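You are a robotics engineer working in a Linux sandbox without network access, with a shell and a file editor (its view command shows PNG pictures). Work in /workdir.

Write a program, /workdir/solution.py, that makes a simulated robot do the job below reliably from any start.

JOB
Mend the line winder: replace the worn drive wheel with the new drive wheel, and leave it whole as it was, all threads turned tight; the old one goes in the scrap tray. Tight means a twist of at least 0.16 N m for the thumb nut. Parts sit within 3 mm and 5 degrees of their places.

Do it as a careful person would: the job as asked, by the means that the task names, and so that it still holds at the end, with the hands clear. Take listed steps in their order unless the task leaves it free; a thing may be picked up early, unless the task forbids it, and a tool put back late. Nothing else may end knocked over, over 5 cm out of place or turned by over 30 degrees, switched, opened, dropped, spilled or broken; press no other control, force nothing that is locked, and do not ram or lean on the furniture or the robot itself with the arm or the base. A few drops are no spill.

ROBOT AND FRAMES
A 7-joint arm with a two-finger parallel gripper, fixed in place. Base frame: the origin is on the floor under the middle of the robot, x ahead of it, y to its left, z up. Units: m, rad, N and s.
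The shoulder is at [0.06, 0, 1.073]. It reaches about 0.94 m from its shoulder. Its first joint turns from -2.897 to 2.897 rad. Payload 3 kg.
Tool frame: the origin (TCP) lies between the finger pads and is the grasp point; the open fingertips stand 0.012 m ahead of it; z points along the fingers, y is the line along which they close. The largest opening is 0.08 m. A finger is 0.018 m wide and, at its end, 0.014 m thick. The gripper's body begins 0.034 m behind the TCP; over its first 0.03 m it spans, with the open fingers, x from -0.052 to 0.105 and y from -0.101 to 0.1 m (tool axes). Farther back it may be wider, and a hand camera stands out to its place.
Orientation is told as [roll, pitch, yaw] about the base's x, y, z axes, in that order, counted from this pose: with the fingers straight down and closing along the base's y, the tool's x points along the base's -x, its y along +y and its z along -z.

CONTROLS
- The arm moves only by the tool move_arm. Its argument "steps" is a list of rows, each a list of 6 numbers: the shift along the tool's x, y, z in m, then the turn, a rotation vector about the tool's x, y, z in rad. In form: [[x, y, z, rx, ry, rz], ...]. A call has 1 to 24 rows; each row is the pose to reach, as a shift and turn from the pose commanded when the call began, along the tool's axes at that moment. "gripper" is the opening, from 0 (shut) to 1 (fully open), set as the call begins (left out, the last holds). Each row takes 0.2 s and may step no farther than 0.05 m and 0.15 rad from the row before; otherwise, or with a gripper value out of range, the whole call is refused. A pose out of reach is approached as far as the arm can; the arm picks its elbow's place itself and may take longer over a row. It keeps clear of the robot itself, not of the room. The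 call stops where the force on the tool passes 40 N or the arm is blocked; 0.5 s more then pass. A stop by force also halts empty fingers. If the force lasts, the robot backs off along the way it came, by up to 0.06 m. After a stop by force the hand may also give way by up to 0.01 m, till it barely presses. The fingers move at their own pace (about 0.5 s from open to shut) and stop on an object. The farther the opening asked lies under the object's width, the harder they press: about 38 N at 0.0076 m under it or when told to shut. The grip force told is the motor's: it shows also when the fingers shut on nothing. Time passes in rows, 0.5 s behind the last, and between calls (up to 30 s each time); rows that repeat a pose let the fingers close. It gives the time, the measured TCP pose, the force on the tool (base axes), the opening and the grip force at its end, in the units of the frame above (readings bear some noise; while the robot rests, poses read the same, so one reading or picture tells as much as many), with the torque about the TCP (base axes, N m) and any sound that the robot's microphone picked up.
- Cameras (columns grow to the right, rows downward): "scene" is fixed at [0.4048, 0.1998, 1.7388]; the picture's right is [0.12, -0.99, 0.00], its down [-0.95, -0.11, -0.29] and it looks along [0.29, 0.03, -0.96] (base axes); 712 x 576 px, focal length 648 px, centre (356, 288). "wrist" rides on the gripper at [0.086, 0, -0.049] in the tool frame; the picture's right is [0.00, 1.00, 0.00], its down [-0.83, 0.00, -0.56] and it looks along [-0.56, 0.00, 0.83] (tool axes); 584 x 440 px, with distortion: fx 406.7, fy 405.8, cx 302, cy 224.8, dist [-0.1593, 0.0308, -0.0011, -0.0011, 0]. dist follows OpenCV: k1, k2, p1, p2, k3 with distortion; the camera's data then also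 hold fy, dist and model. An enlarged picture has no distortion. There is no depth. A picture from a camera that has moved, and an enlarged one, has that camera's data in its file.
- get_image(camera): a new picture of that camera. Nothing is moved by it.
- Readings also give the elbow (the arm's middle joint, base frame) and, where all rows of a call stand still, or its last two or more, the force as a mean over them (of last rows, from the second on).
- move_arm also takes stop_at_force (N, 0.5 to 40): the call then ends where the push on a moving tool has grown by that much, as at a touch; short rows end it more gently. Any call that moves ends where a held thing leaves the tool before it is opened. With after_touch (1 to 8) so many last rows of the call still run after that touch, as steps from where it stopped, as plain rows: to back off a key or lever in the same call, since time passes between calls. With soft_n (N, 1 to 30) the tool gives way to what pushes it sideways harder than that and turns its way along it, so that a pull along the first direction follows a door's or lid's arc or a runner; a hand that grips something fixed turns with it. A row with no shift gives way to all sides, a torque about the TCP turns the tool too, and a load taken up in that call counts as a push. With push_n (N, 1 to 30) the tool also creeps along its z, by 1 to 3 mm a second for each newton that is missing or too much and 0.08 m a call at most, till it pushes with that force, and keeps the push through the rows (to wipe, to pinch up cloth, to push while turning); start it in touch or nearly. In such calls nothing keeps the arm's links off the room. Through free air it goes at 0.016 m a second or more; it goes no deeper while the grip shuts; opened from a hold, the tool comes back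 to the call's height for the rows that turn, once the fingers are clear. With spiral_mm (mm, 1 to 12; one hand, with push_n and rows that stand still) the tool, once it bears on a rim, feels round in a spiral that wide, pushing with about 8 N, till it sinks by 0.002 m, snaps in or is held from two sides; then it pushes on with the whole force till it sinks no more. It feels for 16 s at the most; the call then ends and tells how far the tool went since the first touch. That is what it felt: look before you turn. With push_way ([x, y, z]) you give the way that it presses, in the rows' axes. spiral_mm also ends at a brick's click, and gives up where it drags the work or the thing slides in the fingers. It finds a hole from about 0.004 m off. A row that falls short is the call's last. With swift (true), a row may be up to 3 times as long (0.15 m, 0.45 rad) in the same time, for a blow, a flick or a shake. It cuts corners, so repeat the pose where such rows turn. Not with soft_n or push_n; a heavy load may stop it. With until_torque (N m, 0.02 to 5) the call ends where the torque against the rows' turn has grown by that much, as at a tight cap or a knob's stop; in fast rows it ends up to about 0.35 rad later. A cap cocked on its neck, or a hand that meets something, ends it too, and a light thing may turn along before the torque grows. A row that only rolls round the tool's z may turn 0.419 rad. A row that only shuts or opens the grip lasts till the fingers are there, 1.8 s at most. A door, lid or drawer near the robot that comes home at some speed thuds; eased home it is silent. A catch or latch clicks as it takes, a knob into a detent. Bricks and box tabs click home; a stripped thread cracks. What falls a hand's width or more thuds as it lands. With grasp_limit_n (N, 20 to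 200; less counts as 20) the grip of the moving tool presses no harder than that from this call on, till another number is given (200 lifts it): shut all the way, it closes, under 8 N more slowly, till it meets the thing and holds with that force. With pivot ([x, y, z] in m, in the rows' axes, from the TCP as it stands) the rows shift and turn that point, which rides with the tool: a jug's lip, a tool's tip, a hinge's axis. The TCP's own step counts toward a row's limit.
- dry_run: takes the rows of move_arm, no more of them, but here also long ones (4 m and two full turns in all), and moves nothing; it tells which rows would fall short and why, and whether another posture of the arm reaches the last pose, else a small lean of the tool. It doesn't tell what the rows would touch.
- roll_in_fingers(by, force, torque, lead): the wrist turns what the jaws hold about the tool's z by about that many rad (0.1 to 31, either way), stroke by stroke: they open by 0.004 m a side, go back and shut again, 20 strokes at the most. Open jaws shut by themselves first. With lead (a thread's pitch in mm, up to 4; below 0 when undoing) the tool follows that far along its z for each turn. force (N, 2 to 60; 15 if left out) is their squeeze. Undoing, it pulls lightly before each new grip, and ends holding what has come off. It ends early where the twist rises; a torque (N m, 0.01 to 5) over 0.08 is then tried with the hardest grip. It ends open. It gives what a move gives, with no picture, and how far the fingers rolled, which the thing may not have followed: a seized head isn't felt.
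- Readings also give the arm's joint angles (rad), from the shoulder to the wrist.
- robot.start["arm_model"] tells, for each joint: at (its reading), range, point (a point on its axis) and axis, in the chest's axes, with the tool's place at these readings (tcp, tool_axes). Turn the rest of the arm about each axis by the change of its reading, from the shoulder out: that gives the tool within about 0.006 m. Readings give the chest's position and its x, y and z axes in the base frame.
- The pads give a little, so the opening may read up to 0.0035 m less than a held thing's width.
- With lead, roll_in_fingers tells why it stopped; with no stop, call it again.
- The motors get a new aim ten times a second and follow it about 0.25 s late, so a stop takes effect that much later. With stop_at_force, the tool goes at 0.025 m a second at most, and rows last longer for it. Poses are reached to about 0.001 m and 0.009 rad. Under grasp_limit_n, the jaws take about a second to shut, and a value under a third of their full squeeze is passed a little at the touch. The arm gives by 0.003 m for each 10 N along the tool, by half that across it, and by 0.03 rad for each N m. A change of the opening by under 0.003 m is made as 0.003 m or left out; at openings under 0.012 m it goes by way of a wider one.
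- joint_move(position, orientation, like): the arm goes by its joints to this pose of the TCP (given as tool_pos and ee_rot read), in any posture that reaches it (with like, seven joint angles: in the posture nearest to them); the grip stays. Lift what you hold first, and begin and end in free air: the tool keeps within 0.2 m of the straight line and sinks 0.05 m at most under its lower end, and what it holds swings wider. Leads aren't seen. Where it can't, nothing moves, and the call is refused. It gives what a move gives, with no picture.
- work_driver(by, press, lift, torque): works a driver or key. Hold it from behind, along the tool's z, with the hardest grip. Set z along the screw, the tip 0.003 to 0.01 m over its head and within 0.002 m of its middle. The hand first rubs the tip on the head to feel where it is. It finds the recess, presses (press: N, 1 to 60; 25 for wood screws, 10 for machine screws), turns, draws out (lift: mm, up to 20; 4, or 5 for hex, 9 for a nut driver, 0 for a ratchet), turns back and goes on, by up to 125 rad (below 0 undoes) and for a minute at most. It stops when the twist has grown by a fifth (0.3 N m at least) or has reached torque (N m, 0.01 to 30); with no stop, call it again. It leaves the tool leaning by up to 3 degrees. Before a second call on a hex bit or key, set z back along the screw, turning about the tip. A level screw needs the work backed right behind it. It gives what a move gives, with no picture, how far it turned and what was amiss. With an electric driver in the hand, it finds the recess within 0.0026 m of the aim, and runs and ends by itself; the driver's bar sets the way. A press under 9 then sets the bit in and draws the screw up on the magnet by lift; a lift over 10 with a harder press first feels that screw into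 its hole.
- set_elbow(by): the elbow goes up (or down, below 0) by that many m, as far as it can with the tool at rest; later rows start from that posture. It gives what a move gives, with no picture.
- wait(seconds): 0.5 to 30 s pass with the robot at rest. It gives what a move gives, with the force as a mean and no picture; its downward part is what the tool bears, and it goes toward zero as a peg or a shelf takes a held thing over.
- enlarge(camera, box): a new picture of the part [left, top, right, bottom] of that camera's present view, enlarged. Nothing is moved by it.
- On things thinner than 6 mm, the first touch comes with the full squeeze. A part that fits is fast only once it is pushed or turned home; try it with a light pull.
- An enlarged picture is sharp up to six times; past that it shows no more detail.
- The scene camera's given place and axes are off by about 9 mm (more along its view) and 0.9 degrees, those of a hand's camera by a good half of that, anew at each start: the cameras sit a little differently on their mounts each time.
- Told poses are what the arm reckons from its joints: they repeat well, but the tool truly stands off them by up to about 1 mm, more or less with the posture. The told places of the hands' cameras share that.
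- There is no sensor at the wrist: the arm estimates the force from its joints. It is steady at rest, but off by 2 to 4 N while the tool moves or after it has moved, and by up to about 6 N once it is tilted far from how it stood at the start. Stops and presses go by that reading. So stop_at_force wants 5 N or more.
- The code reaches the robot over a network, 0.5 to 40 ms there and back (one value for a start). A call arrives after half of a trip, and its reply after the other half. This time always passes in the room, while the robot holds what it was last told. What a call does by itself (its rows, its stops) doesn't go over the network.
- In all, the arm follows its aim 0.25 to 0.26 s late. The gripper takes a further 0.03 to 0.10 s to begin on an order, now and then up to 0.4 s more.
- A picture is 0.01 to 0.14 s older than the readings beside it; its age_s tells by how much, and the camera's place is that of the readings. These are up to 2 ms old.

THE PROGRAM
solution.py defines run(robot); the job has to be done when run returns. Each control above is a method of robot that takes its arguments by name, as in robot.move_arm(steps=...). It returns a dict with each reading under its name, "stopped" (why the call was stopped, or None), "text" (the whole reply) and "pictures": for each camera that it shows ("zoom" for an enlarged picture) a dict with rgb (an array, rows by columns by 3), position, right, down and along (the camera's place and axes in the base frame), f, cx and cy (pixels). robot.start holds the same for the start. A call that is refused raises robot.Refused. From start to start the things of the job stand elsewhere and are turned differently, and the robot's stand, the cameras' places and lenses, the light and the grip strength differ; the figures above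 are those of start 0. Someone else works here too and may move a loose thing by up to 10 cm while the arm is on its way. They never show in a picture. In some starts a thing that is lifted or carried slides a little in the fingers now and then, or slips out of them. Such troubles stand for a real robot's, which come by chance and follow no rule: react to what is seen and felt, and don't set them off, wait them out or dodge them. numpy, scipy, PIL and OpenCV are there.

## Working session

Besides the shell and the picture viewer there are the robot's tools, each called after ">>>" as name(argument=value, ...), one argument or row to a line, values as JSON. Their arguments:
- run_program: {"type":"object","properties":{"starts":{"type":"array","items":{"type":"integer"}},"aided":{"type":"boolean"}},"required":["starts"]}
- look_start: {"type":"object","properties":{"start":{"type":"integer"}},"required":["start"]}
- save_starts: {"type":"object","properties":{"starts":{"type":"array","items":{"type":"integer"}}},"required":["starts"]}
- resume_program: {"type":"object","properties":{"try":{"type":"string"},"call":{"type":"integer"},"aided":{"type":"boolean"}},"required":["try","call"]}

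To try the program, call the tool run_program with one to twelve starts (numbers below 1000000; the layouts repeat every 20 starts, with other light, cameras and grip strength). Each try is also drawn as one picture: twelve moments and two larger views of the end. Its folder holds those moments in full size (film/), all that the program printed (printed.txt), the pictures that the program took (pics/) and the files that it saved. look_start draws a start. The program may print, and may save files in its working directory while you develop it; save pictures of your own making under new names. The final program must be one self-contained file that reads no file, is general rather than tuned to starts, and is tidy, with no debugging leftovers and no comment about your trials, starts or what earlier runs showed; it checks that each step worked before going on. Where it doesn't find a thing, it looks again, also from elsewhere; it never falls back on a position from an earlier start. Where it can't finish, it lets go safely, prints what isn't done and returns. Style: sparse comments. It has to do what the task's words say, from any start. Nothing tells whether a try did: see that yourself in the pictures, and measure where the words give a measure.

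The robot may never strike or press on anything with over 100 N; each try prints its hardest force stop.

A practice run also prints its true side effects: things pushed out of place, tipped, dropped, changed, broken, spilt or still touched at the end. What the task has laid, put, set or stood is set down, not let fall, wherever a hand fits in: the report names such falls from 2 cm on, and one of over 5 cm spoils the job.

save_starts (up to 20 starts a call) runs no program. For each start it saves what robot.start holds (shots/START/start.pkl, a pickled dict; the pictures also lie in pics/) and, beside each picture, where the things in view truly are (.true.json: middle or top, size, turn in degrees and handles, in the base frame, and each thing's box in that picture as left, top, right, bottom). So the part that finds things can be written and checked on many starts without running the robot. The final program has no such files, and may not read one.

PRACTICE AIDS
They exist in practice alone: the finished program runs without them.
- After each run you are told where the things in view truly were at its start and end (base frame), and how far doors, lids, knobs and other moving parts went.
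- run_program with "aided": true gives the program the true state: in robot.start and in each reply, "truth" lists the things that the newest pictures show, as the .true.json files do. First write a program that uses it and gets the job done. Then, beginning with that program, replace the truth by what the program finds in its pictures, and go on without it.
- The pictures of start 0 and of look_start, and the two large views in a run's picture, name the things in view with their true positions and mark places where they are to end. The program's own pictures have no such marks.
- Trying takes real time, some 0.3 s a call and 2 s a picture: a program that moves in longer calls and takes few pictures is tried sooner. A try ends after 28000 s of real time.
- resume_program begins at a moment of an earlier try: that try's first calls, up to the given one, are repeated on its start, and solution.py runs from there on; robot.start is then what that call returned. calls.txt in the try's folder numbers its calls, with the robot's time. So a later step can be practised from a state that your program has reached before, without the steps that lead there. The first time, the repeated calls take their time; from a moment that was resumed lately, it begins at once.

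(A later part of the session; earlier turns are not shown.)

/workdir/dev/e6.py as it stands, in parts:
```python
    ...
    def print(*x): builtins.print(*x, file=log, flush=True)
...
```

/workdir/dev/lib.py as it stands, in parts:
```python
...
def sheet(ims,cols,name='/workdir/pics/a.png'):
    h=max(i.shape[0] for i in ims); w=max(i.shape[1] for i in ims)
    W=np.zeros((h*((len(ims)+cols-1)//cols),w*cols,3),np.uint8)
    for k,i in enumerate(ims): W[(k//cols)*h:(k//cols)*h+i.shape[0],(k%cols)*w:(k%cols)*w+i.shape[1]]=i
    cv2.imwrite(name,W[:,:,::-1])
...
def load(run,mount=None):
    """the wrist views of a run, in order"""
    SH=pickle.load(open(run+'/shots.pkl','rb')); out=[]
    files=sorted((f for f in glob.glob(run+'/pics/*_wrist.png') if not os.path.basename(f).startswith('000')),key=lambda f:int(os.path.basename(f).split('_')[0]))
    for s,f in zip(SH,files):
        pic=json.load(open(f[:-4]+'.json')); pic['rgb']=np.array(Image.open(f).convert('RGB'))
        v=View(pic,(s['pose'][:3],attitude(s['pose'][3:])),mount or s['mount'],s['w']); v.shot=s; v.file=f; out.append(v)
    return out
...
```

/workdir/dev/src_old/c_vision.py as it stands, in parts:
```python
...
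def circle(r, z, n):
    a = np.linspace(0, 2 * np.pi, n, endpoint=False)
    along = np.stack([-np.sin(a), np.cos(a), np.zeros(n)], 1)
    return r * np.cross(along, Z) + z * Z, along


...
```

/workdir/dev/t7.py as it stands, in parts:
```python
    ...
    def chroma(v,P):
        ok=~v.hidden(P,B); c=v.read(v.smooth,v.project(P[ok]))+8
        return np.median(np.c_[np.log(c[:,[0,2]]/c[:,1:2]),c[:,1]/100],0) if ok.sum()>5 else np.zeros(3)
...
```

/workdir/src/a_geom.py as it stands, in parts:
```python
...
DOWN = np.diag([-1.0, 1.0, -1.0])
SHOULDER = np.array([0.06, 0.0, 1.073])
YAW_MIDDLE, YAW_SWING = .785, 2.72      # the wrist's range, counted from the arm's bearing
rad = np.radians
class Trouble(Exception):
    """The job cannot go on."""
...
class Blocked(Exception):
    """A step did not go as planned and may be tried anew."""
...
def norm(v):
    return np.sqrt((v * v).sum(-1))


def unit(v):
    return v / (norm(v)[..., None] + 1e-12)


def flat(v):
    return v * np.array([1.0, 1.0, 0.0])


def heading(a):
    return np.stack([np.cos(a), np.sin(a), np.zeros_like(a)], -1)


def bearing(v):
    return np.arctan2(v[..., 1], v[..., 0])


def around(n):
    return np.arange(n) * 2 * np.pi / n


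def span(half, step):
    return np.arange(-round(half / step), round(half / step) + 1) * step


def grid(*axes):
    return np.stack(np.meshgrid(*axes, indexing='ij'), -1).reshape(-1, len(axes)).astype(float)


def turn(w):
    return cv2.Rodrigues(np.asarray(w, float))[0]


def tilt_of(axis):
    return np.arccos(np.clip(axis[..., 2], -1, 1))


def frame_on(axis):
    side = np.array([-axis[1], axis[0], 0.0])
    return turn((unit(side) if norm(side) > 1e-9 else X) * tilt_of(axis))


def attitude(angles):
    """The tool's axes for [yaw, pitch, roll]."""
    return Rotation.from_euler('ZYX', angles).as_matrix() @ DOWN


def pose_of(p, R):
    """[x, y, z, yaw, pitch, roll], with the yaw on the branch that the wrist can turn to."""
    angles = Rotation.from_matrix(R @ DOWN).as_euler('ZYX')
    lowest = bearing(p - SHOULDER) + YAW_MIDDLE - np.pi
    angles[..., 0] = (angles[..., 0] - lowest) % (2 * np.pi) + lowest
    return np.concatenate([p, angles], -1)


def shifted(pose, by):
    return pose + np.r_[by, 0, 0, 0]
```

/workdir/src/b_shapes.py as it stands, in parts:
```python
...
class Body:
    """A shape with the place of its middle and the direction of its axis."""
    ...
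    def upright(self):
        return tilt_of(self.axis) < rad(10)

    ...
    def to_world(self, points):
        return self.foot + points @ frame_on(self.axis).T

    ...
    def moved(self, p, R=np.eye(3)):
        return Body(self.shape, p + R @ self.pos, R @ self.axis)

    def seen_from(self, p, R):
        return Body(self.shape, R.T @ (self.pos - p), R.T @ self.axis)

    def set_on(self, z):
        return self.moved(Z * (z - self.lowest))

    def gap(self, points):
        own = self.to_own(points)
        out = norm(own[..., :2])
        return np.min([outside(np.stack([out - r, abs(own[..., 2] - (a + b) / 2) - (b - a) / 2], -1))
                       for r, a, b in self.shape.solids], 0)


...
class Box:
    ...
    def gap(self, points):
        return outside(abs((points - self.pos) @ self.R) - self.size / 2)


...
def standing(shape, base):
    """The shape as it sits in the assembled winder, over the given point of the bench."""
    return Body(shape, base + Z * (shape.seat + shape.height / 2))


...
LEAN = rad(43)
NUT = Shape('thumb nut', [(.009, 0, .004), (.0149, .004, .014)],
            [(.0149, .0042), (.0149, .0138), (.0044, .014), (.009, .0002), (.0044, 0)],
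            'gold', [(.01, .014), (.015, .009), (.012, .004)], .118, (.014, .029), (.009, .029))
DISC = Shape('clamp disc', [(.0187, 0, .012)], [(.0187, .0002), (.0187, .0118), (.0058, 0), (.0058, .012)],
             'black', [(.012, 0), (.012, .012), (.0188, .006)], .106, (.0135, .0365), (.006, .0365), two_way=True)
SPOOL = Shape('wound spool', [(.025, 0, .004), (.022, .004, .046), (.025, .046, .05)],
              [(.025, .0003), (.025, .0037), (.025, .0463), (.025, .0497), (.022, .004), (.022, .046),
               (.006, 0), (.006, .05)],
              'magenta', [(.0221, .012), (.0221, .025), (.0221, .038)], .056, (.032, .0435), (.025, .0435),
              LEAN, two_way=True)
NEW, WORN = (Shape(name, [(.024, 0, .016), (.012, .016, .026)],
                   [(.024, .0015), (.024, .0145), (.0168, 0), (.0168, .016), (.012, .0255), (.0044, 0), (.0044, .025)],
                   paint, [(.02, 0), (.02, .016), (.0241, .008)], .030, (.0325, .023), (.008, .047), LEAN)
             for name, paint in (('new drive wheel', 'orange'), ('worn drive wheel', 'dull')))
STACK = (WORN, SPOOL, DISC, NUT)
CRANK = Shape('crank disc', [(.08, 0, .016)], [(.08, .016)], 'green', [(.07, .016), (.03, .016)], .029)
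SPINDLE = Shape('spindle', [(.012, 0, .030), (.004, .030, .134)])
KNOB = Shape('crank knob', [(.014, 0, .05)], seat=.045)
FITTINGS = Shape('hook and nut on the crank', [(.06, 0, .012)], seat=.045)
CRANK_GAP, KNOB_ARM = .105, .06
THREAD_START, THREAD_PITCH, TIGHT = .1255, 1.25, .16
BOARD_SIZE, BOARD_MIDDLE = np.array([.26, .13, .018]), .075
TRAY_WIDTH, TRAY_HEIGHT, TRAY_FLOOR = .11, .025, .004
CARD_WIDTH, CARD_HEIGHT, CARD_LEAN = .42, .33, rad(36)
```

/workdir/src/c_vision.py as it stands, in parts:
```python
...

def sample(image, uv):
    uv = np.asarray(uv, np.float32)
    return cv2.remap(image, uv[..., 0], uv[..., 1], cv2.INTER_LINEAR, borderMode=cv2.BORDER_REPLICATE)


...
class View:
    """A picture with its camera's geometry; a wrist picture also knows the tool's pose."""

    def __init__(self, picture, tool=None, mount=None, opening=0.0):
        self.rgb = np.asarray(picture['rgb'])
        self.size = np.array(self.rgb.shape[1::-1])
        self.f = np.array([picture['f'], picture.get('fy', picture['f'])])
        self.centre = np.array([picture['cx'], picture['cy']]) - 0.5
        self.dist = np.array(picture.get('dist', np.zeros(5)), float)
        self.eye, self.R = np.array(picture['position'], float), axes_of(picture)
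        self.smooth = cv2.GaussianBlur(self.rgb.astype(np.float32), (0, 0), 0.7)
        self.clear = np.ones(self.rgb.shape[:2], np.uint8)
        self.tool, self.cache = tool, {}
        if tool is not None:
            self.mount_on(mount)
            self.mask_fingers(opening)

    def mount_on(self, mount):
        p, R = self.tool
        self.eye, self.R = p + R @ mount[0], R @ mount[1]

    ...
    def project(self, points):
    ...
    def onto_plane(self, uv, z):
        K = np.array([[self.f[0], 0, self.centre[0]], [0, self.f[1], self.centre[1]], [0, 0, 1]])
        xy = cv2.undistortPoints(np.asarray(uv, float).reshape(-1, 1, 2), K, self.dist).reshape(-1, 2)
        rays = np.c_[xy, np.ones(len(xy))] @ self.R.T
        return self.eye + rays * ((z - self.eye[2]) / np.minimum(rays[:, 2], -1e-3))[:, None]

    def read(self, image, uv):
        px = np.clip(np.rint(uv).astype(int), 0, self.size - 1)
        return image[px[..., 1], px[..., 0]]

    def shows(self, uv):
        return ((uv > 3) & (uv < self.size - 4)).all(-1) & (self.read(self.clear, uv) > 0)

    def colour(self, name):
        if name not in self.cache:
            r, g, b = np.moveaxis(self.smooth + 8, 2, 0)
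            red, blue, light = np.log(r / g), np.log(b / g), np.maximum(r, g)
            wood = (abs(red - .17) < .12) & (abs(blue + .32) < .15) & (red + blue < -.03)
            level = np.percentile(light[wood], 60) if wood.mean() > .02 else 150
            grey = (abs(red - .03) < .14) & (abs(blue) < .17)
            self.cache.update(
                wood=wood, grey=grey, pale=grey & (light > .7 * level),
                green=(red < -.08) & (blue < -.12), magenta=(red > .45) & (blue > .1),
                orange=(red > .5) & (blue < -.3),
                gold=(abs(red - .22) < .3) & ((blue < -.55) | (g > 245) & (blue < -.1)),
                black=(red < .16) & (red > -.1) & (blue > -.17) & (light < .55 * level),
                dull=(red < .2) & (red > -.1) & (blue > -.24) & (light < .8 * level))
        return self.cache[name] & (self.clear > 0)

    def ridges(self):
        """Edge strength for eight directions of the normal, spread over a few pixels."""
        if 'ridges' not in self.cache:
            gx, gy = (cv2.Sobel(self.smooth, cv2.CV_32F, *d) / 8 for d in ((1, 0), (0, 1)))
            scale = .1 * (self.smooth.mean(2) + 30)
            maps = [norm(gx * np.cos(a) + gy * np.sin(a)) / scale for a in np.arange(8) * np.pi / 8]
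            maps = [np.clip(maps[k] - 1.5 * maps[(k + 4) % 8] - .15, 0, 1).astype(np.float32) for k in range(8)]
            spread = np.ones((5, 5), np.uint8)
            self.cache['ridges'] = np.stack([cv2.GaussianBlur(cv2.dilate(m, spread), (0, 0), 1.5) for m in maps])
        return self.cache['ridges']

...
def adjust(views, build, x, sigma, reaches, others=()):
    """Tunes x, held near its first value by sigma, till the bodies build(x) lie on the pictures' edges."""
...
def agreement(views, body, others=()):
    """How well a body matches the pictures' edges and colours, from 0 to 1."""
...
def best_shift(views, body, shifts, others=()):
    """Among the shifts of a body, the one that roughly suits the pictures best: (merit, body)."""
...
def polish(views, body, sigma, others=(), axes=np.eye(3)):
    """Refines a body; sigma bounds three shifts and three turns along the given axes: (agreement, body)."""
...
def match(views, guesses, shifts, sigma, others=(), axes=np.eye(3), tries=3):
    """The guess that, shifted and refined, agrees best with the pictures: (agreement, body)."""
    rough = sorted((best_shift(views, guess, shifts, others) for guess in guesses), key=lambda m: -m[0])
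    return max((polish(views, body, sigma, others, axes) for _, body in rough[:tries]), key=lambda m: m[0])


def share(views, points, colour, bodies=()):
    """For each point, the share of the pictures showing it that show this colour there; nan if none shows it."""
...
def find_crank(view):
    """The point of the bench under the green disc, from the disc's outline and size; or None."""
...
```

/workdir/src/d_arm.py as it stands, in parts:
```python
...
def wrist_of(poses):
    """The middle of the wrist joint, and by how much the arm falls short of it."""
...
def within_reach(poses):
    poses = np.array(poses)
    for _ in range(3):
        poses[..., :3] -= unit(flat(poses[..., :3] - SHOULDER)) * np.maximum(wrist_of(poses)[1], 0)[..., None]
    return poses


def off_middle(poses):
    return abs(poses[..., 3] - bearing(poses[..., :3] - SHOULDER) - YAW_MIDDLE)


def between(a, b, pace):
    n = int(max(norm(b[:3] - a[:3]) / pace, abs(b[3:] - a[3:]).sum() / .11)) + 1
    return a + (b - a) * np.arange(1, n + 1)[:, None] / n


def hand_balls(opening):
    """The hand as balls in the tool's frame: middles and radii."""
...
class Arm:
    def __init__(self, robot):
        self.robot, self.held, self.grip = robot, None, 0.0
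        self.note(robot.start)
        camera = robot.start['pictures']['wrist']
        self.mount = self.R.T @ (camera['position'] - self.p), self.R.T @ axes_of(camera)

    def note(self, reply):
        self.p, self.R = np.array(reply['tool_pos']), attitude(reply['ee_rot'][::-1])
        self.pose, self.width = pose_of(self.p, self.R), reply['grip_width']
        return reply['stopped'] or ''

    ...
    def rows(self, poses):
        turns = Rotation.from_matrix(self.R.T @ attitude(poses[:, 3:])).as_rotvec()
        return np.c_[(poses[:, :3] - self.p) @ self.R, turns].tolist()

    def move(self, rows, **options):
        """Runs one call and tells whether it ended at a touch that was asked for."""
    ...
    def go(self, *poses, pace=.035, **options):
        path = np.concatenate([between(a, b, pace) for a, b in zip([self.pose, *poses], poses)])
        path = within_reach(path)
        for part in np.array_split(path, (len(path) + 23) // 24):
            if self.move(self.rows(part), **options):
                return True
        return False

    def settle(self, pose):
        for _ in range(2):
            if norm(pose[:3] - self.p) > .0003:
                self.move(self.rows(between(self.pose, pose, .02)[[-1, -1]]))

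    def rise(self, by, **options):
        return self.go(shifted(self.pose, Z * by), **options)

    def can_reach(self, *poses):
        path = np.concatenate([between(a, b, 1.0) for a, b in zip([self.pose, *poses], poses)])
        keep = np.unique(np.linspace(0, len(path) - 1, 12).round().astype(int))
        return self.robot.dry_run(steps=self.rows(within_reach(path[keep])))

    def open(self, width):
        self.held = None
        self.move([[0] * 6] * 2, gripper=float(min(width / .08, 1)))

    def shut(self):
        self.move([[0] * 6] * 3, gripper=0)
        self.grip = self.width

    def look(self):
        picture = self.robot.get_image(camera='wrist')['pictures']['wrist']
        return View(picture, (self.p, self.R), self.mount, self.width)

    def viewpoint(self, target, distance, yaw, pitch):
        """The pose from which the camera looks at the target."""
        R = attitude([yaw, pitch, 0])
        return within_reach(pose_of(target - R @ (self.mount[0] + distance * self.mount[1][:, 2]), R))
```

```bash
cd /workdir; python3 - <<'E'
s=open('src/c_vision.py').read()
s=s.replace("def __init__(self, picture, tool=None, mount=None, opening=0.0):","def __init__(self, picture, tool=None, mount=None, opening=0.0, tint=(0.0, 0.0)):")
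s=s.replace("self.tool, self.cache = tool, {}","self.tool, self.tint, self.cache = tool, tint, {}")
old=s[s.index("    def colour(self, name):"):s.index("    def ridges(self):")]
new='''    def chroma(self):
        r, g, b = np.moveaxis(self.smooth + 8, 2, 0)
        return np.log(r / g) - self.tint[0], np.log(b / g) - self.tint[1]

    def balance(self, bench_points):
        """Takes out the camera's colour cast, judging by the wood of the bench."""
        uv = self.project(bench_points)
        self.tint = self.tint + np.median([self.read(c, uv[self.shows(uv)]) for c in self.chroma()], 1) - WOOD
        self.cache.clear()
        return self.tint

    def colour(self, name):
        if name not in self.cache:
            red, blue = self.chroma()
            light = self.smooth.max(2) + 8
            wood = (abs(red - WOOD[0]) < .12) & (abs(blue - WOOD[1]) < .15) & (red + blue < -.03)
            level = np.percentile(light[wood], 60) if wood.mean() > .02 else 150
            self.cache.update(
                wood=wood, grey=(abs(red - .03) < .12) & (abs(blue) < .17),
                green=(red < -.08) & (blue < -.12), magenta=(red > .45) & (blue > .1),
                orange=(red > .5) & (blue < -.3),
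                gold=(abs(red - .22) < .3) & ((blue < -.55) | (light > 250) & (blue < -.1)),
                black=(abs(red - .03) < .13) & (blue > -.17) & (light < .55 * level),
                dull=(abs(red - .05) < .15) & (blue > -.24) & (light < .8 * level))
        return self.cache[name] & (self.clear > 0)

    def blobs(self, name, size, count):
        """The pixels around which this colour is densest."""
        density, found = cv2.GaussianBlur(self.colour(name).astype(np.float32), (0, 0), size / 2), []
        while len(found) < count and density.max() > .1:
            found.append(cv2.minMaxLoc(density)[3])
            cv2.circle(density, found[-1], int(1.5 * size), 0, -1)
        return np.array(found, float).reshape(-1, 2)

'''
s=s.replace(old,new)
s=s.replace("def sample(image, uv):","WOOD = np.array([.17, -.31])        # log red/green and log blue/green of the bench\n\n\ndef sample(image, uv):")
open('src/c_vision.py','w').write(s)

s=open('src/d_arm.py').read()
s=s.replace("self.robot, self.held, self.grip = robot, None, 0.0","self.robot, self.held, self.grip, self.tint = robot, None, 0.0, np.zeros(2)")
s=s.replace("return View(picture, (self.p, self.R), self.mount, self.width)","return View(picture, (self.p, self.R), self.mount, self.width, self.tint)")
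s=s.replace("        return self.robot.dry_run(steps=self.rows(within_reach(path[keep])))","        return 'fall short' not in self.robot.dry_run(steps=self.rows(within_reach(path[keep])))['text']")
open('src/d_arm.py','w').write(s)
E
cat > src/e_bench.py <<'E'


# ---------------------------------------------------------------- the bench

class Bench:
    """What is known of the bench and the things on it."""
    CELL = .005

    def __init__(self, spindle, crank):
        self.spindle, self.level, self.tip = spindle, spindle[2], spindle[2] + SPINDLE.height
        self.along = unit(flat(crank - spindle))
        self.back = np.cross(self.along, Z) * np.sign(np.cross(self.along, Z) @ (spindle - SHOULDER))
        self.board = Box(spindle + self.along * BOARD_MIDDLE + Z * BOARD_SIZE[2] / 2,
                         turn(Z * bearing(self.along)), BOARD_SIZE)
        self.crank = standing(CRANK, crank)
        self.fixtures = [self.crank, standing(SPINDLE, spindle)]
        self.obstacles = [self.board, standing(FITTINGS, crank)]
        self.parts = {shape: standing(shape, spindle) for shape in STACK}
        self.tray = None
        steps = span(.55, self.CELL)
        self.cells = spindle + steps[:, None, None] * self.along + steps[None, :, None] * self.back

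    def bodies(self, but=None):
        return self.fixtures + [body for shape, body in self.parts.items() if shape is not but]

    def on_spindle(self, body):
        return norm(flat(body.pos - self.spindle)) < .004 and body.upright

    def in_tray(self, point, margin=0.0):
        return abs((point - self.tray.pos) @ self.tray.R)[:2].max() < TRAY_WIDTH / 2 - margin

    def ground(self, point):
        """The height of what a loose thing would rest on there."""
        if norm(flat(point - self.crank.pos)) < CRANK.radius:
            return self.level + CRANK.seat + CRANK.height
        if self.board.gap(flat(point) + Z * self.board.pos[2]) < 0:
            return self.level + BOARD_SIZE[2]
        return self.level + (TRAY_FLOOR if self.tray and self.in_tray(point) else 0)

    def gaps(self, points, radii):
        """For each row of balls, the least distance to the bench and to each thing on it."""
        walls = [Box(self.tray.pos + self.tray.R @ heading(a) * (TRAY_WIDTH / 2 - .002),
                     self.tray.R @ turn(Z * a), np.array([.004, TRAY_WIDTH, TRAY_HEIGHT]))
                 for a in around(4) if self.tray]
        gaps = [points[..., 2] - self.level] + [thing.gap(points) for thing in self.bodies() + self.obstacles + walls]
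        return np.stack([(gap - radii).min(-1) for gap in gaps], -1)

    def find_knob(self, views):
        def dark(knob):
            middle = knob.to_world(grid(span(.004, .004), span(.004, .004), (.003, .012, .02, .03, .038)))
            return np.nanmean(share(views, middle, 'green') + share(views, middle, 'wood'))

        base = self.crank.foot - Z * CRANK.seat
        self.fixtures.append(min((standing(KNOB, base + KNOB_ARM * heading(a)) for a in around(72)), key=dark))

    def find_tray(self, views, bodies):
        """Looks for a grey square of the tray's size with something else around it."""
        grey = np.nan_to_num(2 * share(views, self.cells + Z * TRAY_HEIGHT * .8, 'grey', bodies) - 1)
        steps, fits = span(.11, self.CELL), []
        offsets = steps[:, None, None] * self.along + steps[None, :, None] * self.back
        for angle in around(48)[:12]:
            out = abs(offsets @ turn(Z * angle)).max(-1) - TRAY_WIDTH / 2
            inside, border = out < 0, (out > .002) & (out < .022)
            merit = cv2.filter2D(grey, -1, inside / inside.sum() - border / border.sum())
            fits.append((merit.max(), angle, self.cells.reshape(-1, 3)[merit.argmax()]))
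        merit, angle, place = max(fits, key=lambda fit: fit[0])
        if merit > 1.1:
            self.tray = Box(place + Z * TRAY_HEIGHT / 2, turn(Z * angle), np.array([TRAY_WIDTH, TRAY_WIDTH, TRAY_HEIGHT]))
        return merit > 1.1

    def find_card(self, views):
        """The instruction card leans back from the front edge of the pale patch behind the winder."""
        pale = (share(views, self.cells, 'grey', self.bodies()) > .3) & ((self.cells - self.spindle) @ self.back > 0)
        if self.tray:
            pale &= self.tray.gap(self.cells) > .02
        patches, count = ndimage.label(ndimage.binary_opening(pale, np.ones((3, 3))))
        sizes = np.bincount(patches.ravel())[1:]
        if not count or sizes.max() < 80:
            return
        points = self.cells[patches == sizes.argmax() + 1]
        backs = heading(bearing(self.back) + span(.7, .02))
        depths = points @ backs.T
        front = depths < depths.min(0) + .012
        k = front.sum(0).argmax()
        back, side = backs[k], np.cross(backs[k], Z)
        ends = points[front[:, k]] @ side
        width = max(2 * CARD_WIDTH - np.ptp(ends), np.ptp(ends))
        foot = back * depths[:, k].min() + side * (ends.min() + ends.max()) / 2 + Z * self.level
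        up = back * np.sin(CARD_LEAN) + Z * np.cos(CARD_LEAN)
        self.obstacles.append(Box(foot + up * CARD_HEIGHT / 2, np.c_[side, up, np.cross(side, up)],
                                  np.array([width + .01, CARD_HEIGHT, .02])))

    def map_room(self, views):
        """For each cell of bare bench, the room around it and its distance from the bench's edge."""
        bare = share(views, self.cells, 'wood', self.bodies()) > .45
        specks, _ = ndimage.label(~bare, np.ones((3, 3)))
        room = ndimage.distance_transform_edt(bare | (np.bincount(specks.ravel()) < 8)[specks]) * self.CELL
        areas, _ = ndimage.label(room > .02)
        top = np.isin(areas, areas[(areas > 0) & (self.board.gap(self.cells) < .04)])
        if not top.any():
            raise Trouble('no free place on the bench')
        outline = cv2.convexHull(cv2.findNonZero(top.astype(np.uint8)))
        whole = cv2.fillConvexPoly(np.zeros(top.shape, np.uint8), outline, 1)
        self.room, self.inland = room * top, ndimage.distance_transform_edt(whole) * self.CELL + .02

    def spots(self, shape, near):
        """Free places for a part, with their costs: close by, clear of the other parts and of the edge."""
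        cells, room, inland = (a[::4, ::4] for a in (self.cells, self.room, self.inland))
        cost = norm(flat(cells - near)) + 1.5 * np.maximum(.11 - inland, 0)
        for other in self.parts.values():
            apart = norm(flat(cells - other.pos))
            room = np.minimum(room, apart - other.shape.radius - .012)
            cost += 1.5 * np.maximum((.14 if {shape, other.shape} == {SPOOL, NEW} else .07) - apart, 0)
        free = room > shape.radius + .012
        return cells[free], cost[free]
E
cat > src/f_job.py <<'E'


# ---------------------------------------------------------------- the job

FINGER_ROOM, MARGIN = .022, .012
STILL = 1e-4
# Turn from the arm's bearing, pitch and height over the spindle's tip.
CALIBRATION_VIEWS = ((3.1, .7, .07), (2.4, 0, .045), (1.2, 0, .1), (0, 0, .045), (0, -.4, .06), (-1.3, .3, .09),
                     (-1.3, 0, .045))


class Job:
    def __init__(self, robot):
        self.robot, self.arm, self.bench = robot, Arm(robot), None
        self.last_seen = {}

    # ------------------------------------------------------------ moving among the things

    def gaps(self, poses, opening):
        points, radii = hand_balls(opening)
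        if self.arm.held:
            hull = self.arm.held.hull
            points, radii = np.r_[points, hull], np.r_[radii, np.zeros(len(hull))]
        points = poses[:, None, :3] + points @ attitude(poses[:, 3:]).transpose(0, 2, 1)
        return self.bench.gaps(np.concatenate([points, wrist_of(poses)[0][:, None]], 1), np.r_[radii, .07])

    def route(self, goal):
        """Up, across and down, at the lowest height that keeps the hand and its load clear."""
        start = self.arm.pose
        for z in max(start[2], goal[2]) + np.arange(0, .25, .0125):
            up, over = (shifted(pose, Z * (z - pose[2])) for pose in (start, goal))
            if self.gaps(within_reach(between(up, over, .012)), self.arm.width).min() > MARGIN:
                break
        return up, over, goal

    def travel(self, goal):
        self.arm.go(*self.route(goal), pace=.02 if self.arm.held else .035)

    def choose(self, poses, costs, opening, lifts=(0, .025, .06), least=0.0):
        """The index of the cheapest pose that the arm reaches from above with room to spare, or None."""
        short = wrist_of(poses)[1]
        costs = costs + 2 * np.maximum(short + .015, 0) + .05 * np.maximum(off_middle(poses) - 2.4, 0)
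        costs += .004 * abs(poses[:, 3] - self.arm.pose[3])
        fit = np.flatnonzero((short < .001) & (off_middle(poses) < YAW_SWING))
        fit = fit[costs[fit].argsort()]
        for batch in np.array_split(fit, len(fit) // 150 + 1) if len(fit) else ():
            gaps = np.min([self.gaps(shifted(poses[batch], Z * lift), opening) for lift in lifts], 0)
            ranks = (costs[batch] + 200 * (np.maximum(.02 - gaps, 0) ** 2).sum(1)).argsort()
            for k in batch[ranks][gaps[ranks].min(1) > least][:6]:
                if self.arm.can_reach(shifted(poses[k], Z * .1), poses[k]):
                    return k
        return None

    def view_of(self, target, distance, pitch):
        options = grid(distance + np.array([0, .05, .12]), around(18))
        poses = np.array([self.arm.viewpoint(target, d, yaw, pitch) for d, yaw in options])
        k = self.choose(poses, options[:, 0], self.arm.width, lifts=(0, .03), least=MARGIN)
        if k is not None:
            self.travel(poses[k])
        return self.arm.look()

    # ------------------------------------------------------------ the survey

    def overview(self, target):
        arm = self.arm
        pose = arm.viewpoint(target, .38, bearing(target - SHOULDER) + np.pi, rad(27))
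        arm.go(shifted(pose, Z * max(arm.p[2] - pose[2], 0)), pose)
        return arm.look()

    def sightings(self):
        """Guesses at the crank's place: from the first pictures, then from a sweep of the hand's camera."""
        arm = self.arm
        for picture in self.robot.start['pictures'].values():
            yield find_crank(View(picture))
        height, ahead = arm.p[2] + .05, bearing(arm.p - SHOULDER)
        for side in ahead + np.array([0, .6, 1.2, -.6, -1.2]):
            arm.go(pose_of(flat(SHOULDER) + .5 * heading(side) + Z * height, attitude([side, 0, 0])))
            yield find_crank(arm.look())
            yield find_crank(View(self.robot.get_image(camera='scene')['pictures']['scene']))

    def find_winder(self):
        for guess in self.sightings():
            view = None if guess is None else self.overview(guess)
            crank = view and find_crank(view)
            if crank is None:
                continue
            self.arm.tint = view.balance(crank + np.concatenate([circle(r, 0, 60)[0] for r in (.12, .14, .16)]))
            places = crank + CRANK_GAP * heading(around(180))
            merits = [sum(best_shift([view], standing(shape, p), np.zeros((1, 3)))[0] for shape in (SPOOL, NUT))
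                      for p in places]
            if max(merits) > 1:
                return view, places[np.argmax(merits)], crank
        raise Trouble('the line winder was not found')

    def calibrate(self, views, spindle, crank):
        """Fits the camera's mount and the winder's place to all pictures at once."""
        offset, R = self.arm.mount

        def build(x):
            self.arm.mount = offset + x[:3], R @ turn(x[3:6])
            for view in views:
                view.mount_on(self.arm.mount)
            return [standing(shape, x[6:9]) for shape in STACK[1:]] + [standing(CRANK, np.r_[x[9:], x[8]])]

        x = adjust(views, build, np.r_[np.zeros(6), spindle, crank[:2]], [.005] * 3 + [.01] * 8,
                   (30, 22, 16, 12, 8, 5, 3, 2))
        bodies = build(x)
        good = min(agreement(views, body, [b for b in bodies if b is not body]) for body in bodies) > .3
        return good, x[6:9], np.r_[x[9:], x[8]]

    def survey(self):
        view, spindle, crank = self.find_winder()
        along = unit(crank - spindle)
        views = [view, self.overview(spindle + .3 * along), self.overview(spindle - .15 * along)]
        for twist in (0, .25):
            for side, pitch, height in CALIBRATION_VIEWS:
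                R = attitude([bearing(spindle - SHOULDER) + side + twist, pitch, 0])
                self.arm.go(pose_of(spindle + Z * (SPINDLE.height + height), R))
                views.append(self.arm.look())
            good, spindle, crank = self.calibrate(views, spindle, crank)
            if good:
                break
        else:
            raise Trouble('the parts on the spindle were not recognised')
        bench = self.bench = Bench(spindle, crank)
        bench.find_knob(views)
        bench.find_tray(views[:3], bench.bodies())
        bench.find_card(views[:4])
        bench.map_room(views[:4])
        self.last_seen[NEW] = spindle - .15 * along
        for score, wheel in self.candidates(NEW, views[:3])[:1]:
            if score > .4 and wheel.upright:
                bench.parts[NEW] = wheel

    # ------------------------------------------------------------ finding loose parts

    def candidates(self, shape, views):
        """Where a part may lie, by pictures from afar: (agreement, body), the best first."""
        bench, found = self.bench, []
        others = bench.bodies(but=shape)
        axes = [Z, *heading(around(12))] + ([] if shape.two_way else [-Z])
        for view in views:
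            size = view.f[0] * shape.radius / (view.eye[2] - bench.level)
            for uv in view.blobs(shape.paint, size, 8):
                ground = bench.ground(view.onto_plane(uv, bench.level + .04)[0])
                place = view.onto_plane(uv, ground + shape.height / 2)[0]
                guesses = [Body(shape, place, axis).set_on(ground) for axis in axes]
                found.append(match([view], guesses, grid(span(.022, .002), span(.022, .002), [0]),
                                   [.003, .003, .004, .1, .1, .1], others, tries=2))
            found.append(polish([view], standing(shape, bench.spindle), [.001] * 3 + [STILL] * 3, others))
        return sorted((f for f in found if self.plausible(f[1])), key=lambda f: -f[0])

    def plausible(self, body):
        things = self.bench.bodies(but=body.shape) + self.bench.obstacles[2:]
        clash = min(thing.gap(body.pos[None])[0] for thing in things) < .003
        return body.lowest > self.bench.level - .006 and (not clash or self.bench.on_spindle(body))

    def examine(self, guess):
        """The whole pose of a part, from two close pictures: (agreement, body)."""
        shape = guess.shape
        views = [self.view_of(guess.pos, .18, pitch) for pitch in (rad(40), 0)]
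        tilts = rad([30, 60, 90] if shape.two_way else [30, 60, 90, 120, 150])
        axes = [Z, -Z, *(heading(a) * np.sin(tilt) + Z * np.cos(tilt) for tilt, a in grid(tilts, around(12)))]
        guesses = [guess] + [Body(shape, guess.pos, axis) for axis in axes]
        shifts = grid(span(.008, .002), span(.008, .002), span(.012, .003))
        others, sigma = self.bench.bodies(but=shape), [.003] * 3 + [.2] * 3
        _, body = match(views, guesses, shifts, sigma, others, tries=6)
        score, body = polish(views, body, sigma, others)
        return score, Body(shape, body.pos, -body.axis if shape.two_way and body.axis[2] < 0 else body.axis)

    def search(self, shape):
        bench, tried = self.bench, []
        hint = flat(self.last_seen[shape]) + Z * bench.level
        for along, back in ((0, 0), (-.2, 0), (.2, 0), (0, .1), (0, -.1), (.4, 0), (-.35, 0), (0, 0)):
            view = self.view_of(hint + along * bench.along + back * bench.back, .33, rad(30))
            for score, guess in self.candidates(shape, [view])[:2]:
                if score > .25 and all(norm(guess.pos - p) > .004 for p in tried):
                    tried.append(guess.pos)
                    score, body = self.examine(guess)
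                    if score > .35 and self.plausible(body):
                        return body
        raise Trouble(f'the {shape.name} was not found')

    def locate(self, shape):
        if shape not in self.bench.parts:
            self.bench.parts[shape] = self.search(shape)
        return self.bench.parts[shape]

    def confirm(self, shape, height=.0007):
        """Looks whether a part is still about where it is believed to be, and refines its place."""
        body = self.bench.parts.pop(shape)
        self.last_seen[shape] = body.pos
        score, body = match([self.arm.look()], [body], grid(span(.012, .001), span(.012, .001), [0]),
                            [.003, .003, height, .01, .01, .01], self.bench.bodies())
        if score < .3:
            raise Blocked(f'the {shape.name} is not where it was')
        self.bench.parts[shape] = body
        return body

    def check_grip(self):
        """Measures how the held part sits in the fingers."""
        arm = self.arm
        guesses = [arm.load.moved(Z * slide) for slide in (0, -.003, -.006, -.01, -.014, .003)]
        score, body = match([arm.look()], guesses, grid(span(.004, .001), [0], span(.004, .001)) @ arm.R.T,
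                            [.002, .0005, .002, .01, .06, .01], self.bench.bodies(), arm.R)
        if score > .25:
            arm.held = body.seen_from(arm.p, arm.R)

    # ------------------------------------------------------------ picking up and setting down

    def working_grips(self, body):
        """Poses that hold a part as it is held on the spindle."""
        shape, frame = body.shape, frame_on(body.axis)
        R = frame @ attitude(grid(around(48), [shape.lean], [0]))
        point = body.foot + body.axis * shape.hold[0]
        return pose_of(point - R[..., 2] * (.002 if shape.lean else 0), R)

    def other_grips(self, body):
        """Poses that hold a part anyhow, each with the tilt that is left when it is set down again."""
        options = grid(bearing(body.axis) + around(24), around(72) - np.pi, (0, .004, .008))
        spin, lean, back = options.T
        R = frame_on(body.axis) @ turn_about_z(spin) @ turn_about_y(lean) @ DOWN
        poses = pose_of(body.foot + body.axis * body.shape.waist[0] - R[..., 2] * back[:, None], R)
        if body.shape.two_way:
            lean = (lean + np.pi / 2 - rad(8)) % np.pi - np.pi / 2 + rad(8)
        left = abs(lean - np.clip(lean, rad(-28), rad(45)))
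        easy = (abs(poses[:, 4] - rad(8)) < rad(52)) & (abs(poses[:, 5]) < rad(25))
        return poses[easy], (left + .03 * abs(poses[:, 4]) + .1 * abs(poses[:, 5]) + 4 * back)[easy]

    def plan_grip(self, body):
        """(pose, width between the fingers, whether it is the working grip)."""
        shape = body.shape
        poses = self.working_grips(body)
        poses = poses[(abs(poses[:, 4] - shape.lean) < rad(25)) & (abs(poses[:, 5]) < rad(20))]
        if len(poses) and body.axis[2] > 0:
            middle = .02 * off_middle(poses) if shape is NUT and self.bench.on_spindle(body) else 0
            k = self.choose(poses, middle + np.zeros(len(poses)), shape.hold[1] + FINGER_ROOM, least=-.0005)
            if k is not None:
                return poses[k], shape.hold[1], True
        poses, costs = self.other_grips(body)
        k = self.choose(poses, costs, shape.waist[1] + FINGER_ROOM, least=.001)
        if k is None:
            raise Trouble(f'the {shape.name} lies where the hand cannot take it')
        return poses[k], shape.waist[1], False

    def pick(self, body):
        arm, bench, shape = self.arm, self.bench, body.shape
        pose, width, self.handy = self.plan_grip(body)
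        threaded = bench.on_spindle(body)
        arm.open(width + FINGER_ROOM)
        for height in (max(.05, bench.tip + .03 - pose[2]) if threaded else .06, .02):
            if height > .02:
                self.travel(shifted(pose, Z * height))
            elif arm.go(shifted(pose, Z * height), pace=.005, stop_at_force=7):
                raise Blocked('the hand met something on its way down')
            seen = self.confirm(shape)
            pose, body = shifted(pose, flat(seen.pos - body.pos)), seen
            arm.settle(shifted(pose, Z * height))
        if arm.go(pose, pace=.003, stop_at_force=6) and arm.p[2] > pose[2] + .002:
            del bench.parts[shape]
            raise Blocked('the fingers met something')
        if threaded and shape is NUT:
            self.unscrew()
        arm.shut()
        del bench.parts[shape]
        if abs(arm.grip - width) > .003:
            arm.open(width + FINGER_ROOM)
            raise Blocked(f'the fingers missed the {shape.name}')
        if threaded and shape is NUT:
            body = Body(NUT, arm.p - Z * (NUT.hold[0] - NUT.height / 2))
        held = body.seen_from(arm.p, arm.R)
        arm.held = Body(shape, held.pos * [1, 0, 1], unit(held.axis * [1, 0, 1]))
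        if threaded and arm.rise(bench.tip + .015 - arm.load.lowest, pace=.005, stop_at_force=15):
            raise Blocked(f'the {shape.name} sticks on the spindle')
        if not threaded:
            arm.rise(.025, pace=.008)
        self.check_grip()

    def unscrew(self):
        for _ in range(6):
            stopped = self.arm.note(self.robot.roll_in_fingers(by=-31, force=20, torque=.5, lead=-THREAD_PITCH))
            if 'come off' in stopped:
                return
        raise Blocked('the thumb nut does not come off')

    def lower(self, to):
        """Lowers the load till it touches something; gives how far above the given height it then is."""
        arm = self.arm
        free = arm.load.lowest - to - .006
        if not (free > .002 and arm.rise(-free, pace=.005, stop_at_force=6)):
            arm.rise(to - .005 - arm.load.lowest, pace=.0015, stop_at_force=5)
        self.check_grip()
        return arm.load.lowest - to

    def release(self, rest):
        arm, shape = self.arm, self.arm.held.shape
        self.bench.parts[shape] = body = arm.load.set_on(rest)
        arm.open(arm.grip + FINGER_ROOM)
        arm.rise(max(.05, self.bench.tip + .03 - arm.p[2]) if self.bench.on_spindle(body) else .05, pace=.012)
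        self.confirm(shape)

    def placings(self, feet, pitches):
        """Poses that put the load's lowest point at the given places, and the load's tilt in each."""
        held = self.arm.held
        options = grid(np.arange(len(feet)), around(36), pitches)
        which, R = options[:, 0].astype(int), attitude(np.c_[options[:, 1:], np.zeros(len(options))])
        under = flat(R @ held.pos) + Z * (R[:, 2] @ held.hull.T).min(1)[:, None]
        axis = R @ held.axis
        return pose_of(feet[which] - under, R), which, tilt_of(abs(axis) if held.shape.two_way else axis)

    def level_pitch(self):
        """The pitch at which the load stands upright."""
        axis = self.arm.held.axis
        if self.arm.held.shape.two_way and axis[2] > 0:
            axis = -axis
        return np.arctan2(axis[0], -axis[2])

    def set_down(self, feet, costs):
        arm = self.arm
        pitch = self.level_pitch()
        pitches = [pitch] if self.handy else np.unique(np.clip(pitch, *rad([[-42, -36, -30, -24], [56, 50, 44, 38]])))
        poses, which, tilts = self.placings(feet, pitches)
        k = self.choose(poses, costs[which] + tilts, arm.grip + FINGER_ROOM, least=-.0005)
        if k is None:
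            raise Trouble(f'there is no place to set the {arm.held.shape.name} down')
        rest = feet[which[k], 2]
        self.travel(shifted(poses[k], Z * .03))
        if self.lower(rest) > .004:
            self.bench.room[norm(flat(self.bench.cells - arm.load.pos)) < .05] = 0
            raise Blocked('something is in the way')
        self.release(rest)

    def park(self):
        self.set_down(*self.bench.spots(self.arm.held.shape, self.arm.p if self.handy else self.bench.spindle))

    def look_for_tray(self):
        bench = self.bench
        hint = bench.spindle + .3 * bench.along if bench.tray is None else bench.tray.pos
        for along in (0, -.12, .12, -.45):
            target = flat(hint) + Z * bench.level + along * bench.along
            view = self.view_of(target - .04 * unit(flat(target - SHOULDER)), .3, LEAN)
            if bench.find_tray([view], bench.bodies() + ([self.arm.load] if self.arm.held else [])):
                return
        raise Trouble('the scrap tray was not found')

    def scrap(self):
        self.look_for_tray()
        self.set_down(flat(self.bench.tray.pos)[None] + Z * (self.bench.level + TRAY_FLOOR), np.zeros(1))

    def thread_on(self):
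        """Lowers the load over the spindle onto its seat."""
        arm, bench, shape = self.arm, self.bench, self.arm.held.shape
        rest = bench.level + (THREAD_START if shape is NUT else shape.seat)
        poses, _, _ = self.placings(flat(bench.spindle)[None] + Z * rest, [self.level_pitch()])
        k = self.choose(poses, .02 * off_middle(poses) * (shape is NUT), arm.grip + FINGER_ROOM, least=-.004)
        if k is None:
            raise Trouble('the hand cannot get at the spindle')
        self.travel(shifted(poses[k], Z * (bench.tip + .018 - rest)))
        self.check_grip()
        R = attitude([poses[k, 3], self.level_pitch(), 0])
        foot = arm.held.pos - arm.held.axis * np.sign((R @ arm.held.axis)[2]) * shape.height / 2
        over = pose_of(flat(bench.spindle) + Z * (bench.tip + .006) - R @ foot, R)
        arm.go(over, pace=.005)
        arm.settle(over)
        if arm.rise(max(rest - .003, bench.tip - .012) - arm.load.lowest, pace=.0015, stop_at_force=5):
            if arm.load.lowest > bench.tip - .005:
                arm.move([[0] * 6] * 6, push_n=7, spiral_mm=5, push_way=(arm.R.T @ -Z).tolist())
        if self.lower(rest) > .003:
            raise Blocked(f'the {shape.name} does not go down the spindle')
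        self.release(rest)

    def back_off(self):
        arm = self.arm
        bottom = min(arm.p[2] - .015, arm.load.lowest if arm.held else np.inf)
        near = norm(flat(arm.p - self.bench.spindle)) < .06
        try:
            arm.rise(max(.04, self.bench.tip + .015 - bottom if near else 0), pace=.008, stop_at_force=20)
        except (Slipped, Blocked):
            pass

    def bring(self, shape, deliver, arrived):
        """Takes a part from wherever it is to where it belongs, starting anew after each mishap."""
        arm = self.arm
        for _ in range(14):
            try:
                if not arm.held:
                    body = self.locate(shape)
                    if arrived(body):
                        return
                    self.pick(body)
                deliver() if self.handy else self.park()
            except Slipped:
                print(f'The {shape.name} slipped from the fingers.')
                self.last_seen[shape], arm.held = arm.load.pos, None
                self.back_off()
            except Blocked as reason:
                print(f'Trying again: {reason}.')
                self.back_off()
        raise Trouble(f'the {shape.name} could not be put in its place')

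    # ------------------------------------------------------------ the steps

    def parked(self, body):
        return body.upright and body.lowest < self.bench.level + .003

    def scrapped(self, body):
        return self.bench.in_tray(body.pos, .015) and body.lowest < self.bench.level + TRAY_FLOOR + .004

    def seated(self, body):
        rest = THREAD_START if body.shape is NUT else body.shape.seat
        return self.bench.on_spindle(body) and body.lowest < self.bench.level + rest + .003

    def tighten(self):
        arm, bench = self.arm, self.bench
        nut = bench.parts[NUT]
        pose = pose_of(flat(bench.spindle) + Z * (nut.foot[2] + NUT.hold[0]), attitude([arm.pose[3], 0, 0]))
        self.travel(shifted(pose, Z * .02))
        arm.go(pose, pace=.003, stop_at_force=6)
        arm.settle(pose)
        for _ in range(5):
            if 'torque' in arm.note(self.robot.roll_in_fingers(by=31, force=15, torque=.25, lead=THREAD_PITCH)):
                break
        arm.rise(.05, pace=.012)
        bench.parts[NUT] = standing(NUT, bench.spindle)
        self.confirm(NUT, .003)

    def mend(self):
        self.survey()
        for shape in (NUT, DISC, SPOOL):
            self.bring(shape, self.park, self.parked)
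        self.bring(WORN, self.scrap, self.scrapped)
        for shape in (NEW, SPOOL, DISC, NUT):
            self.bring(shape, self.thread_on, self.seated)
        self.tighten()
        self.arm.rise(.1)


def run(robot):
    try:
        Job(robot).mend()
    except Trouble as reason:
        print('Not done:', reason)
E
python3 - <<'E'
s=open('/workdir/src/f_job.py').read()
s=s.replace("R = frame_on(body.axis) @ turn_about_z(spin) @ turn_about_y(lean) @ DOWN","R = frame_on(body.axis) @ attitude(np.c_[spin, lean, np.zeros(len(spin))])")
open('/workdir/src/f_job.py','w').write(s)
E
cat > dev/t8.py <<'E'
exec(open('dev/lib.py').read())
np.set_printoptions(precision=3)
cal=pickle.load(open('dev/cal8.pkl','rb'))
cards={1:(0.799,0.429,-44),3:(0.35,0.854,-39),4:(0.849,0.362,-42),6:(0.914,0.483,-52),9:(0.913,0.471,-37),10:(0.724,0.539,-30),13:(0.903,0.447,-55),15:(0.865,0.343,-53),16:(1.042,0.206,-54),17:(0.806,0.471,-33),18:(0.773,0.37,-49),19:(0.992,0.496,-46)}
ims=[]
for s,(mount,x) in cal.items():
    V=load(f'runs/008_start{s}',mount); t=time.time()
    T={t['name']:t for t in json.load(open(f'shots/{s}/pics/000_scene.true.json'))['things']}
    S=x[6:9];C=np.r_[x[9:11],x[8]]
    tint=V[0].balance(C+np.concatenate([circle(r,0,60)[0] for r in (.12,.14,.16)]))
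    for v in V: v.tint=tint
    b=Bench(S,C); b.find_knob(V); ok=b.find_tray(V[:3],b.bodies()); b.find_card(V[:4]); b.map_room(V[:4])
    j=Job.__new__(Job); j.bench=b; c=j.candidates(NEW,V[:3])
    k=b.fixtures[-1].pos-C; card=b.obstacles[2]
    print(s,tint,'knob',np.array([k@b.along,k@b.back]),'tray',(b.tray.pos-T['scrap']['top'])[:2],round(np.degrees(bearing(b.tray.R[:,0]))),'card',(card.pos-np.r_[cards[s][:2],.873])@card.R,round(np.degrees(bearing(card.R[:,0])))-cards[s][2],card.size[0].round(2),'new',(c[0][1].pos-T['new drive wheel']['centre'])*1e3,round(np.degrees(tilt_of(c[0][1].axis))),[float(round(q[0],2)) for q in c[:5]],round(time.time()-t,1))
    im=np.stack([np.clip(b.room/.08,0,1),np.clip(b.inland/.2,0,1)*(b.room>0)*.6,b.room*0],-1)
    ims.append(cv2.resize((im*255).astype(np.uint8).transpose(1,0,2)[::-1,::-1][40:170],None,fx=1.6,fy=1.6))
sheet(ims,4)
E
python3 dev/t8.py
```

```text
1 [0.019 0.013] knob [0.049 0.034] tray [-0.001 -0.001] 45 card [ 0.004  0.001 -0.001] 0 0.45 new [ 0.061 -0.529 -3.764] 2 [0.89, 0.89, 0.25, 0.22, 0.0] 2.5
3 [-0.009  0.032] knob [0.049 0.035] tray [-0.001 -0.001] 45 card [ 0.036 -0.     0.001] 1 0.49 new [ 1.801 -1.981 -2.975] 3 [0.91, 0.9, 0.9, 0.9, 0.9] 2.8
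4 [ 0.025 -0.004] knob [0.049 0.034] tray [-0.  0.] 45 card [ 0.036  0.003 -0.001] 0 0.51 new [ 0.443 -0.575 -1.953] 2 [0.85, 0.85, 0.84, 0.84, 0.84] 2.8
6 [-0.035  0.015] knob [0.049 0.035] tray [-0.001 -0.   ] 45 card [0.032 0.001 0.   ] 0 0.5 new [-0.586  0.215 -1.887] 2 [0.92, 0.92, 0.87, 0.87, 0.87] 2.8
9 [-0.005  0.015] knob [0.049 0.034] tray [-0. -0.] 45 card [ 0.013  0.001 -0.001] 0 0.55 new [-0.908  0.799 -2.4  ] 2 [0.89, 0.89, 0.89, 0.83, 0.83] 2.6
10 [-0.017  0.035] knob [0.049 0.034] tray [-0. -0.] 45 card [-0.083  0.002 -0.001] 1 0.73 new [-0.421 -0.512 -0.612] 1 [0.96, 0.96, 0.96, 0.9, 0.8] 2.4
13 [-0.011  0.002] knob [0.049 0.035] tray [-0.    -0.001] 45 card [ 0.041  0.001 -0.   ] 0 0.5 new [ 0.905 -1.565 -1.546] 1 [0.88, 0.88, 0.88, 0.44, 0.22] 2.2
15 [0.019 0.001] knob [0.049 0.034] tray [-0. -0.] 45 card [0.035 0.001 0.   ] 0 0.49 new [-0.718  0.212 -0.71 ] 1 [0.93, 0.93, 0.93, 0.92, 0.92] 2.0
16 [ 0.035 -0.064] knob [0.049 0.034] tray [0.001 0.001] 45 card [ 0.039  0.002 -0.   ] 0 0.49 new [0.702 0.138 1.319] 4 [0.98, 0.96, 0.9, 0.9, 0.6] 2.0
17 [0.008 0.02 ] knob [0.049 0.034] tray [-0.001 -0.   ] 45 card [ 0.031  0.002 -0.   ] 1 0.49 new [-0.392 -0.217 -1.622] 1 [0.93, 0.93, 0.92, 0.9, 0.9] 2.2
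18 [-0.007  0.028] knob [0.049 0.034] tray [-0.001  0.001] 45 card [0.034 0.001 0.   ] -1 0.49 new [-0.664  1.001 -1.556] 1 [0.93, 0.92, 0.92, 0.88, 0.88] 2.1
19 [ 0.096 -0.062] knob [0.049 0.034] tray [0.001 0.002] 45 card [ 0.035  0.005 -0.003] 1 0.5 new [ 0.174  0.605 -0.797] 4 [0.93, 0.93, 0.91, 0.91, 0.9] 2.2
```

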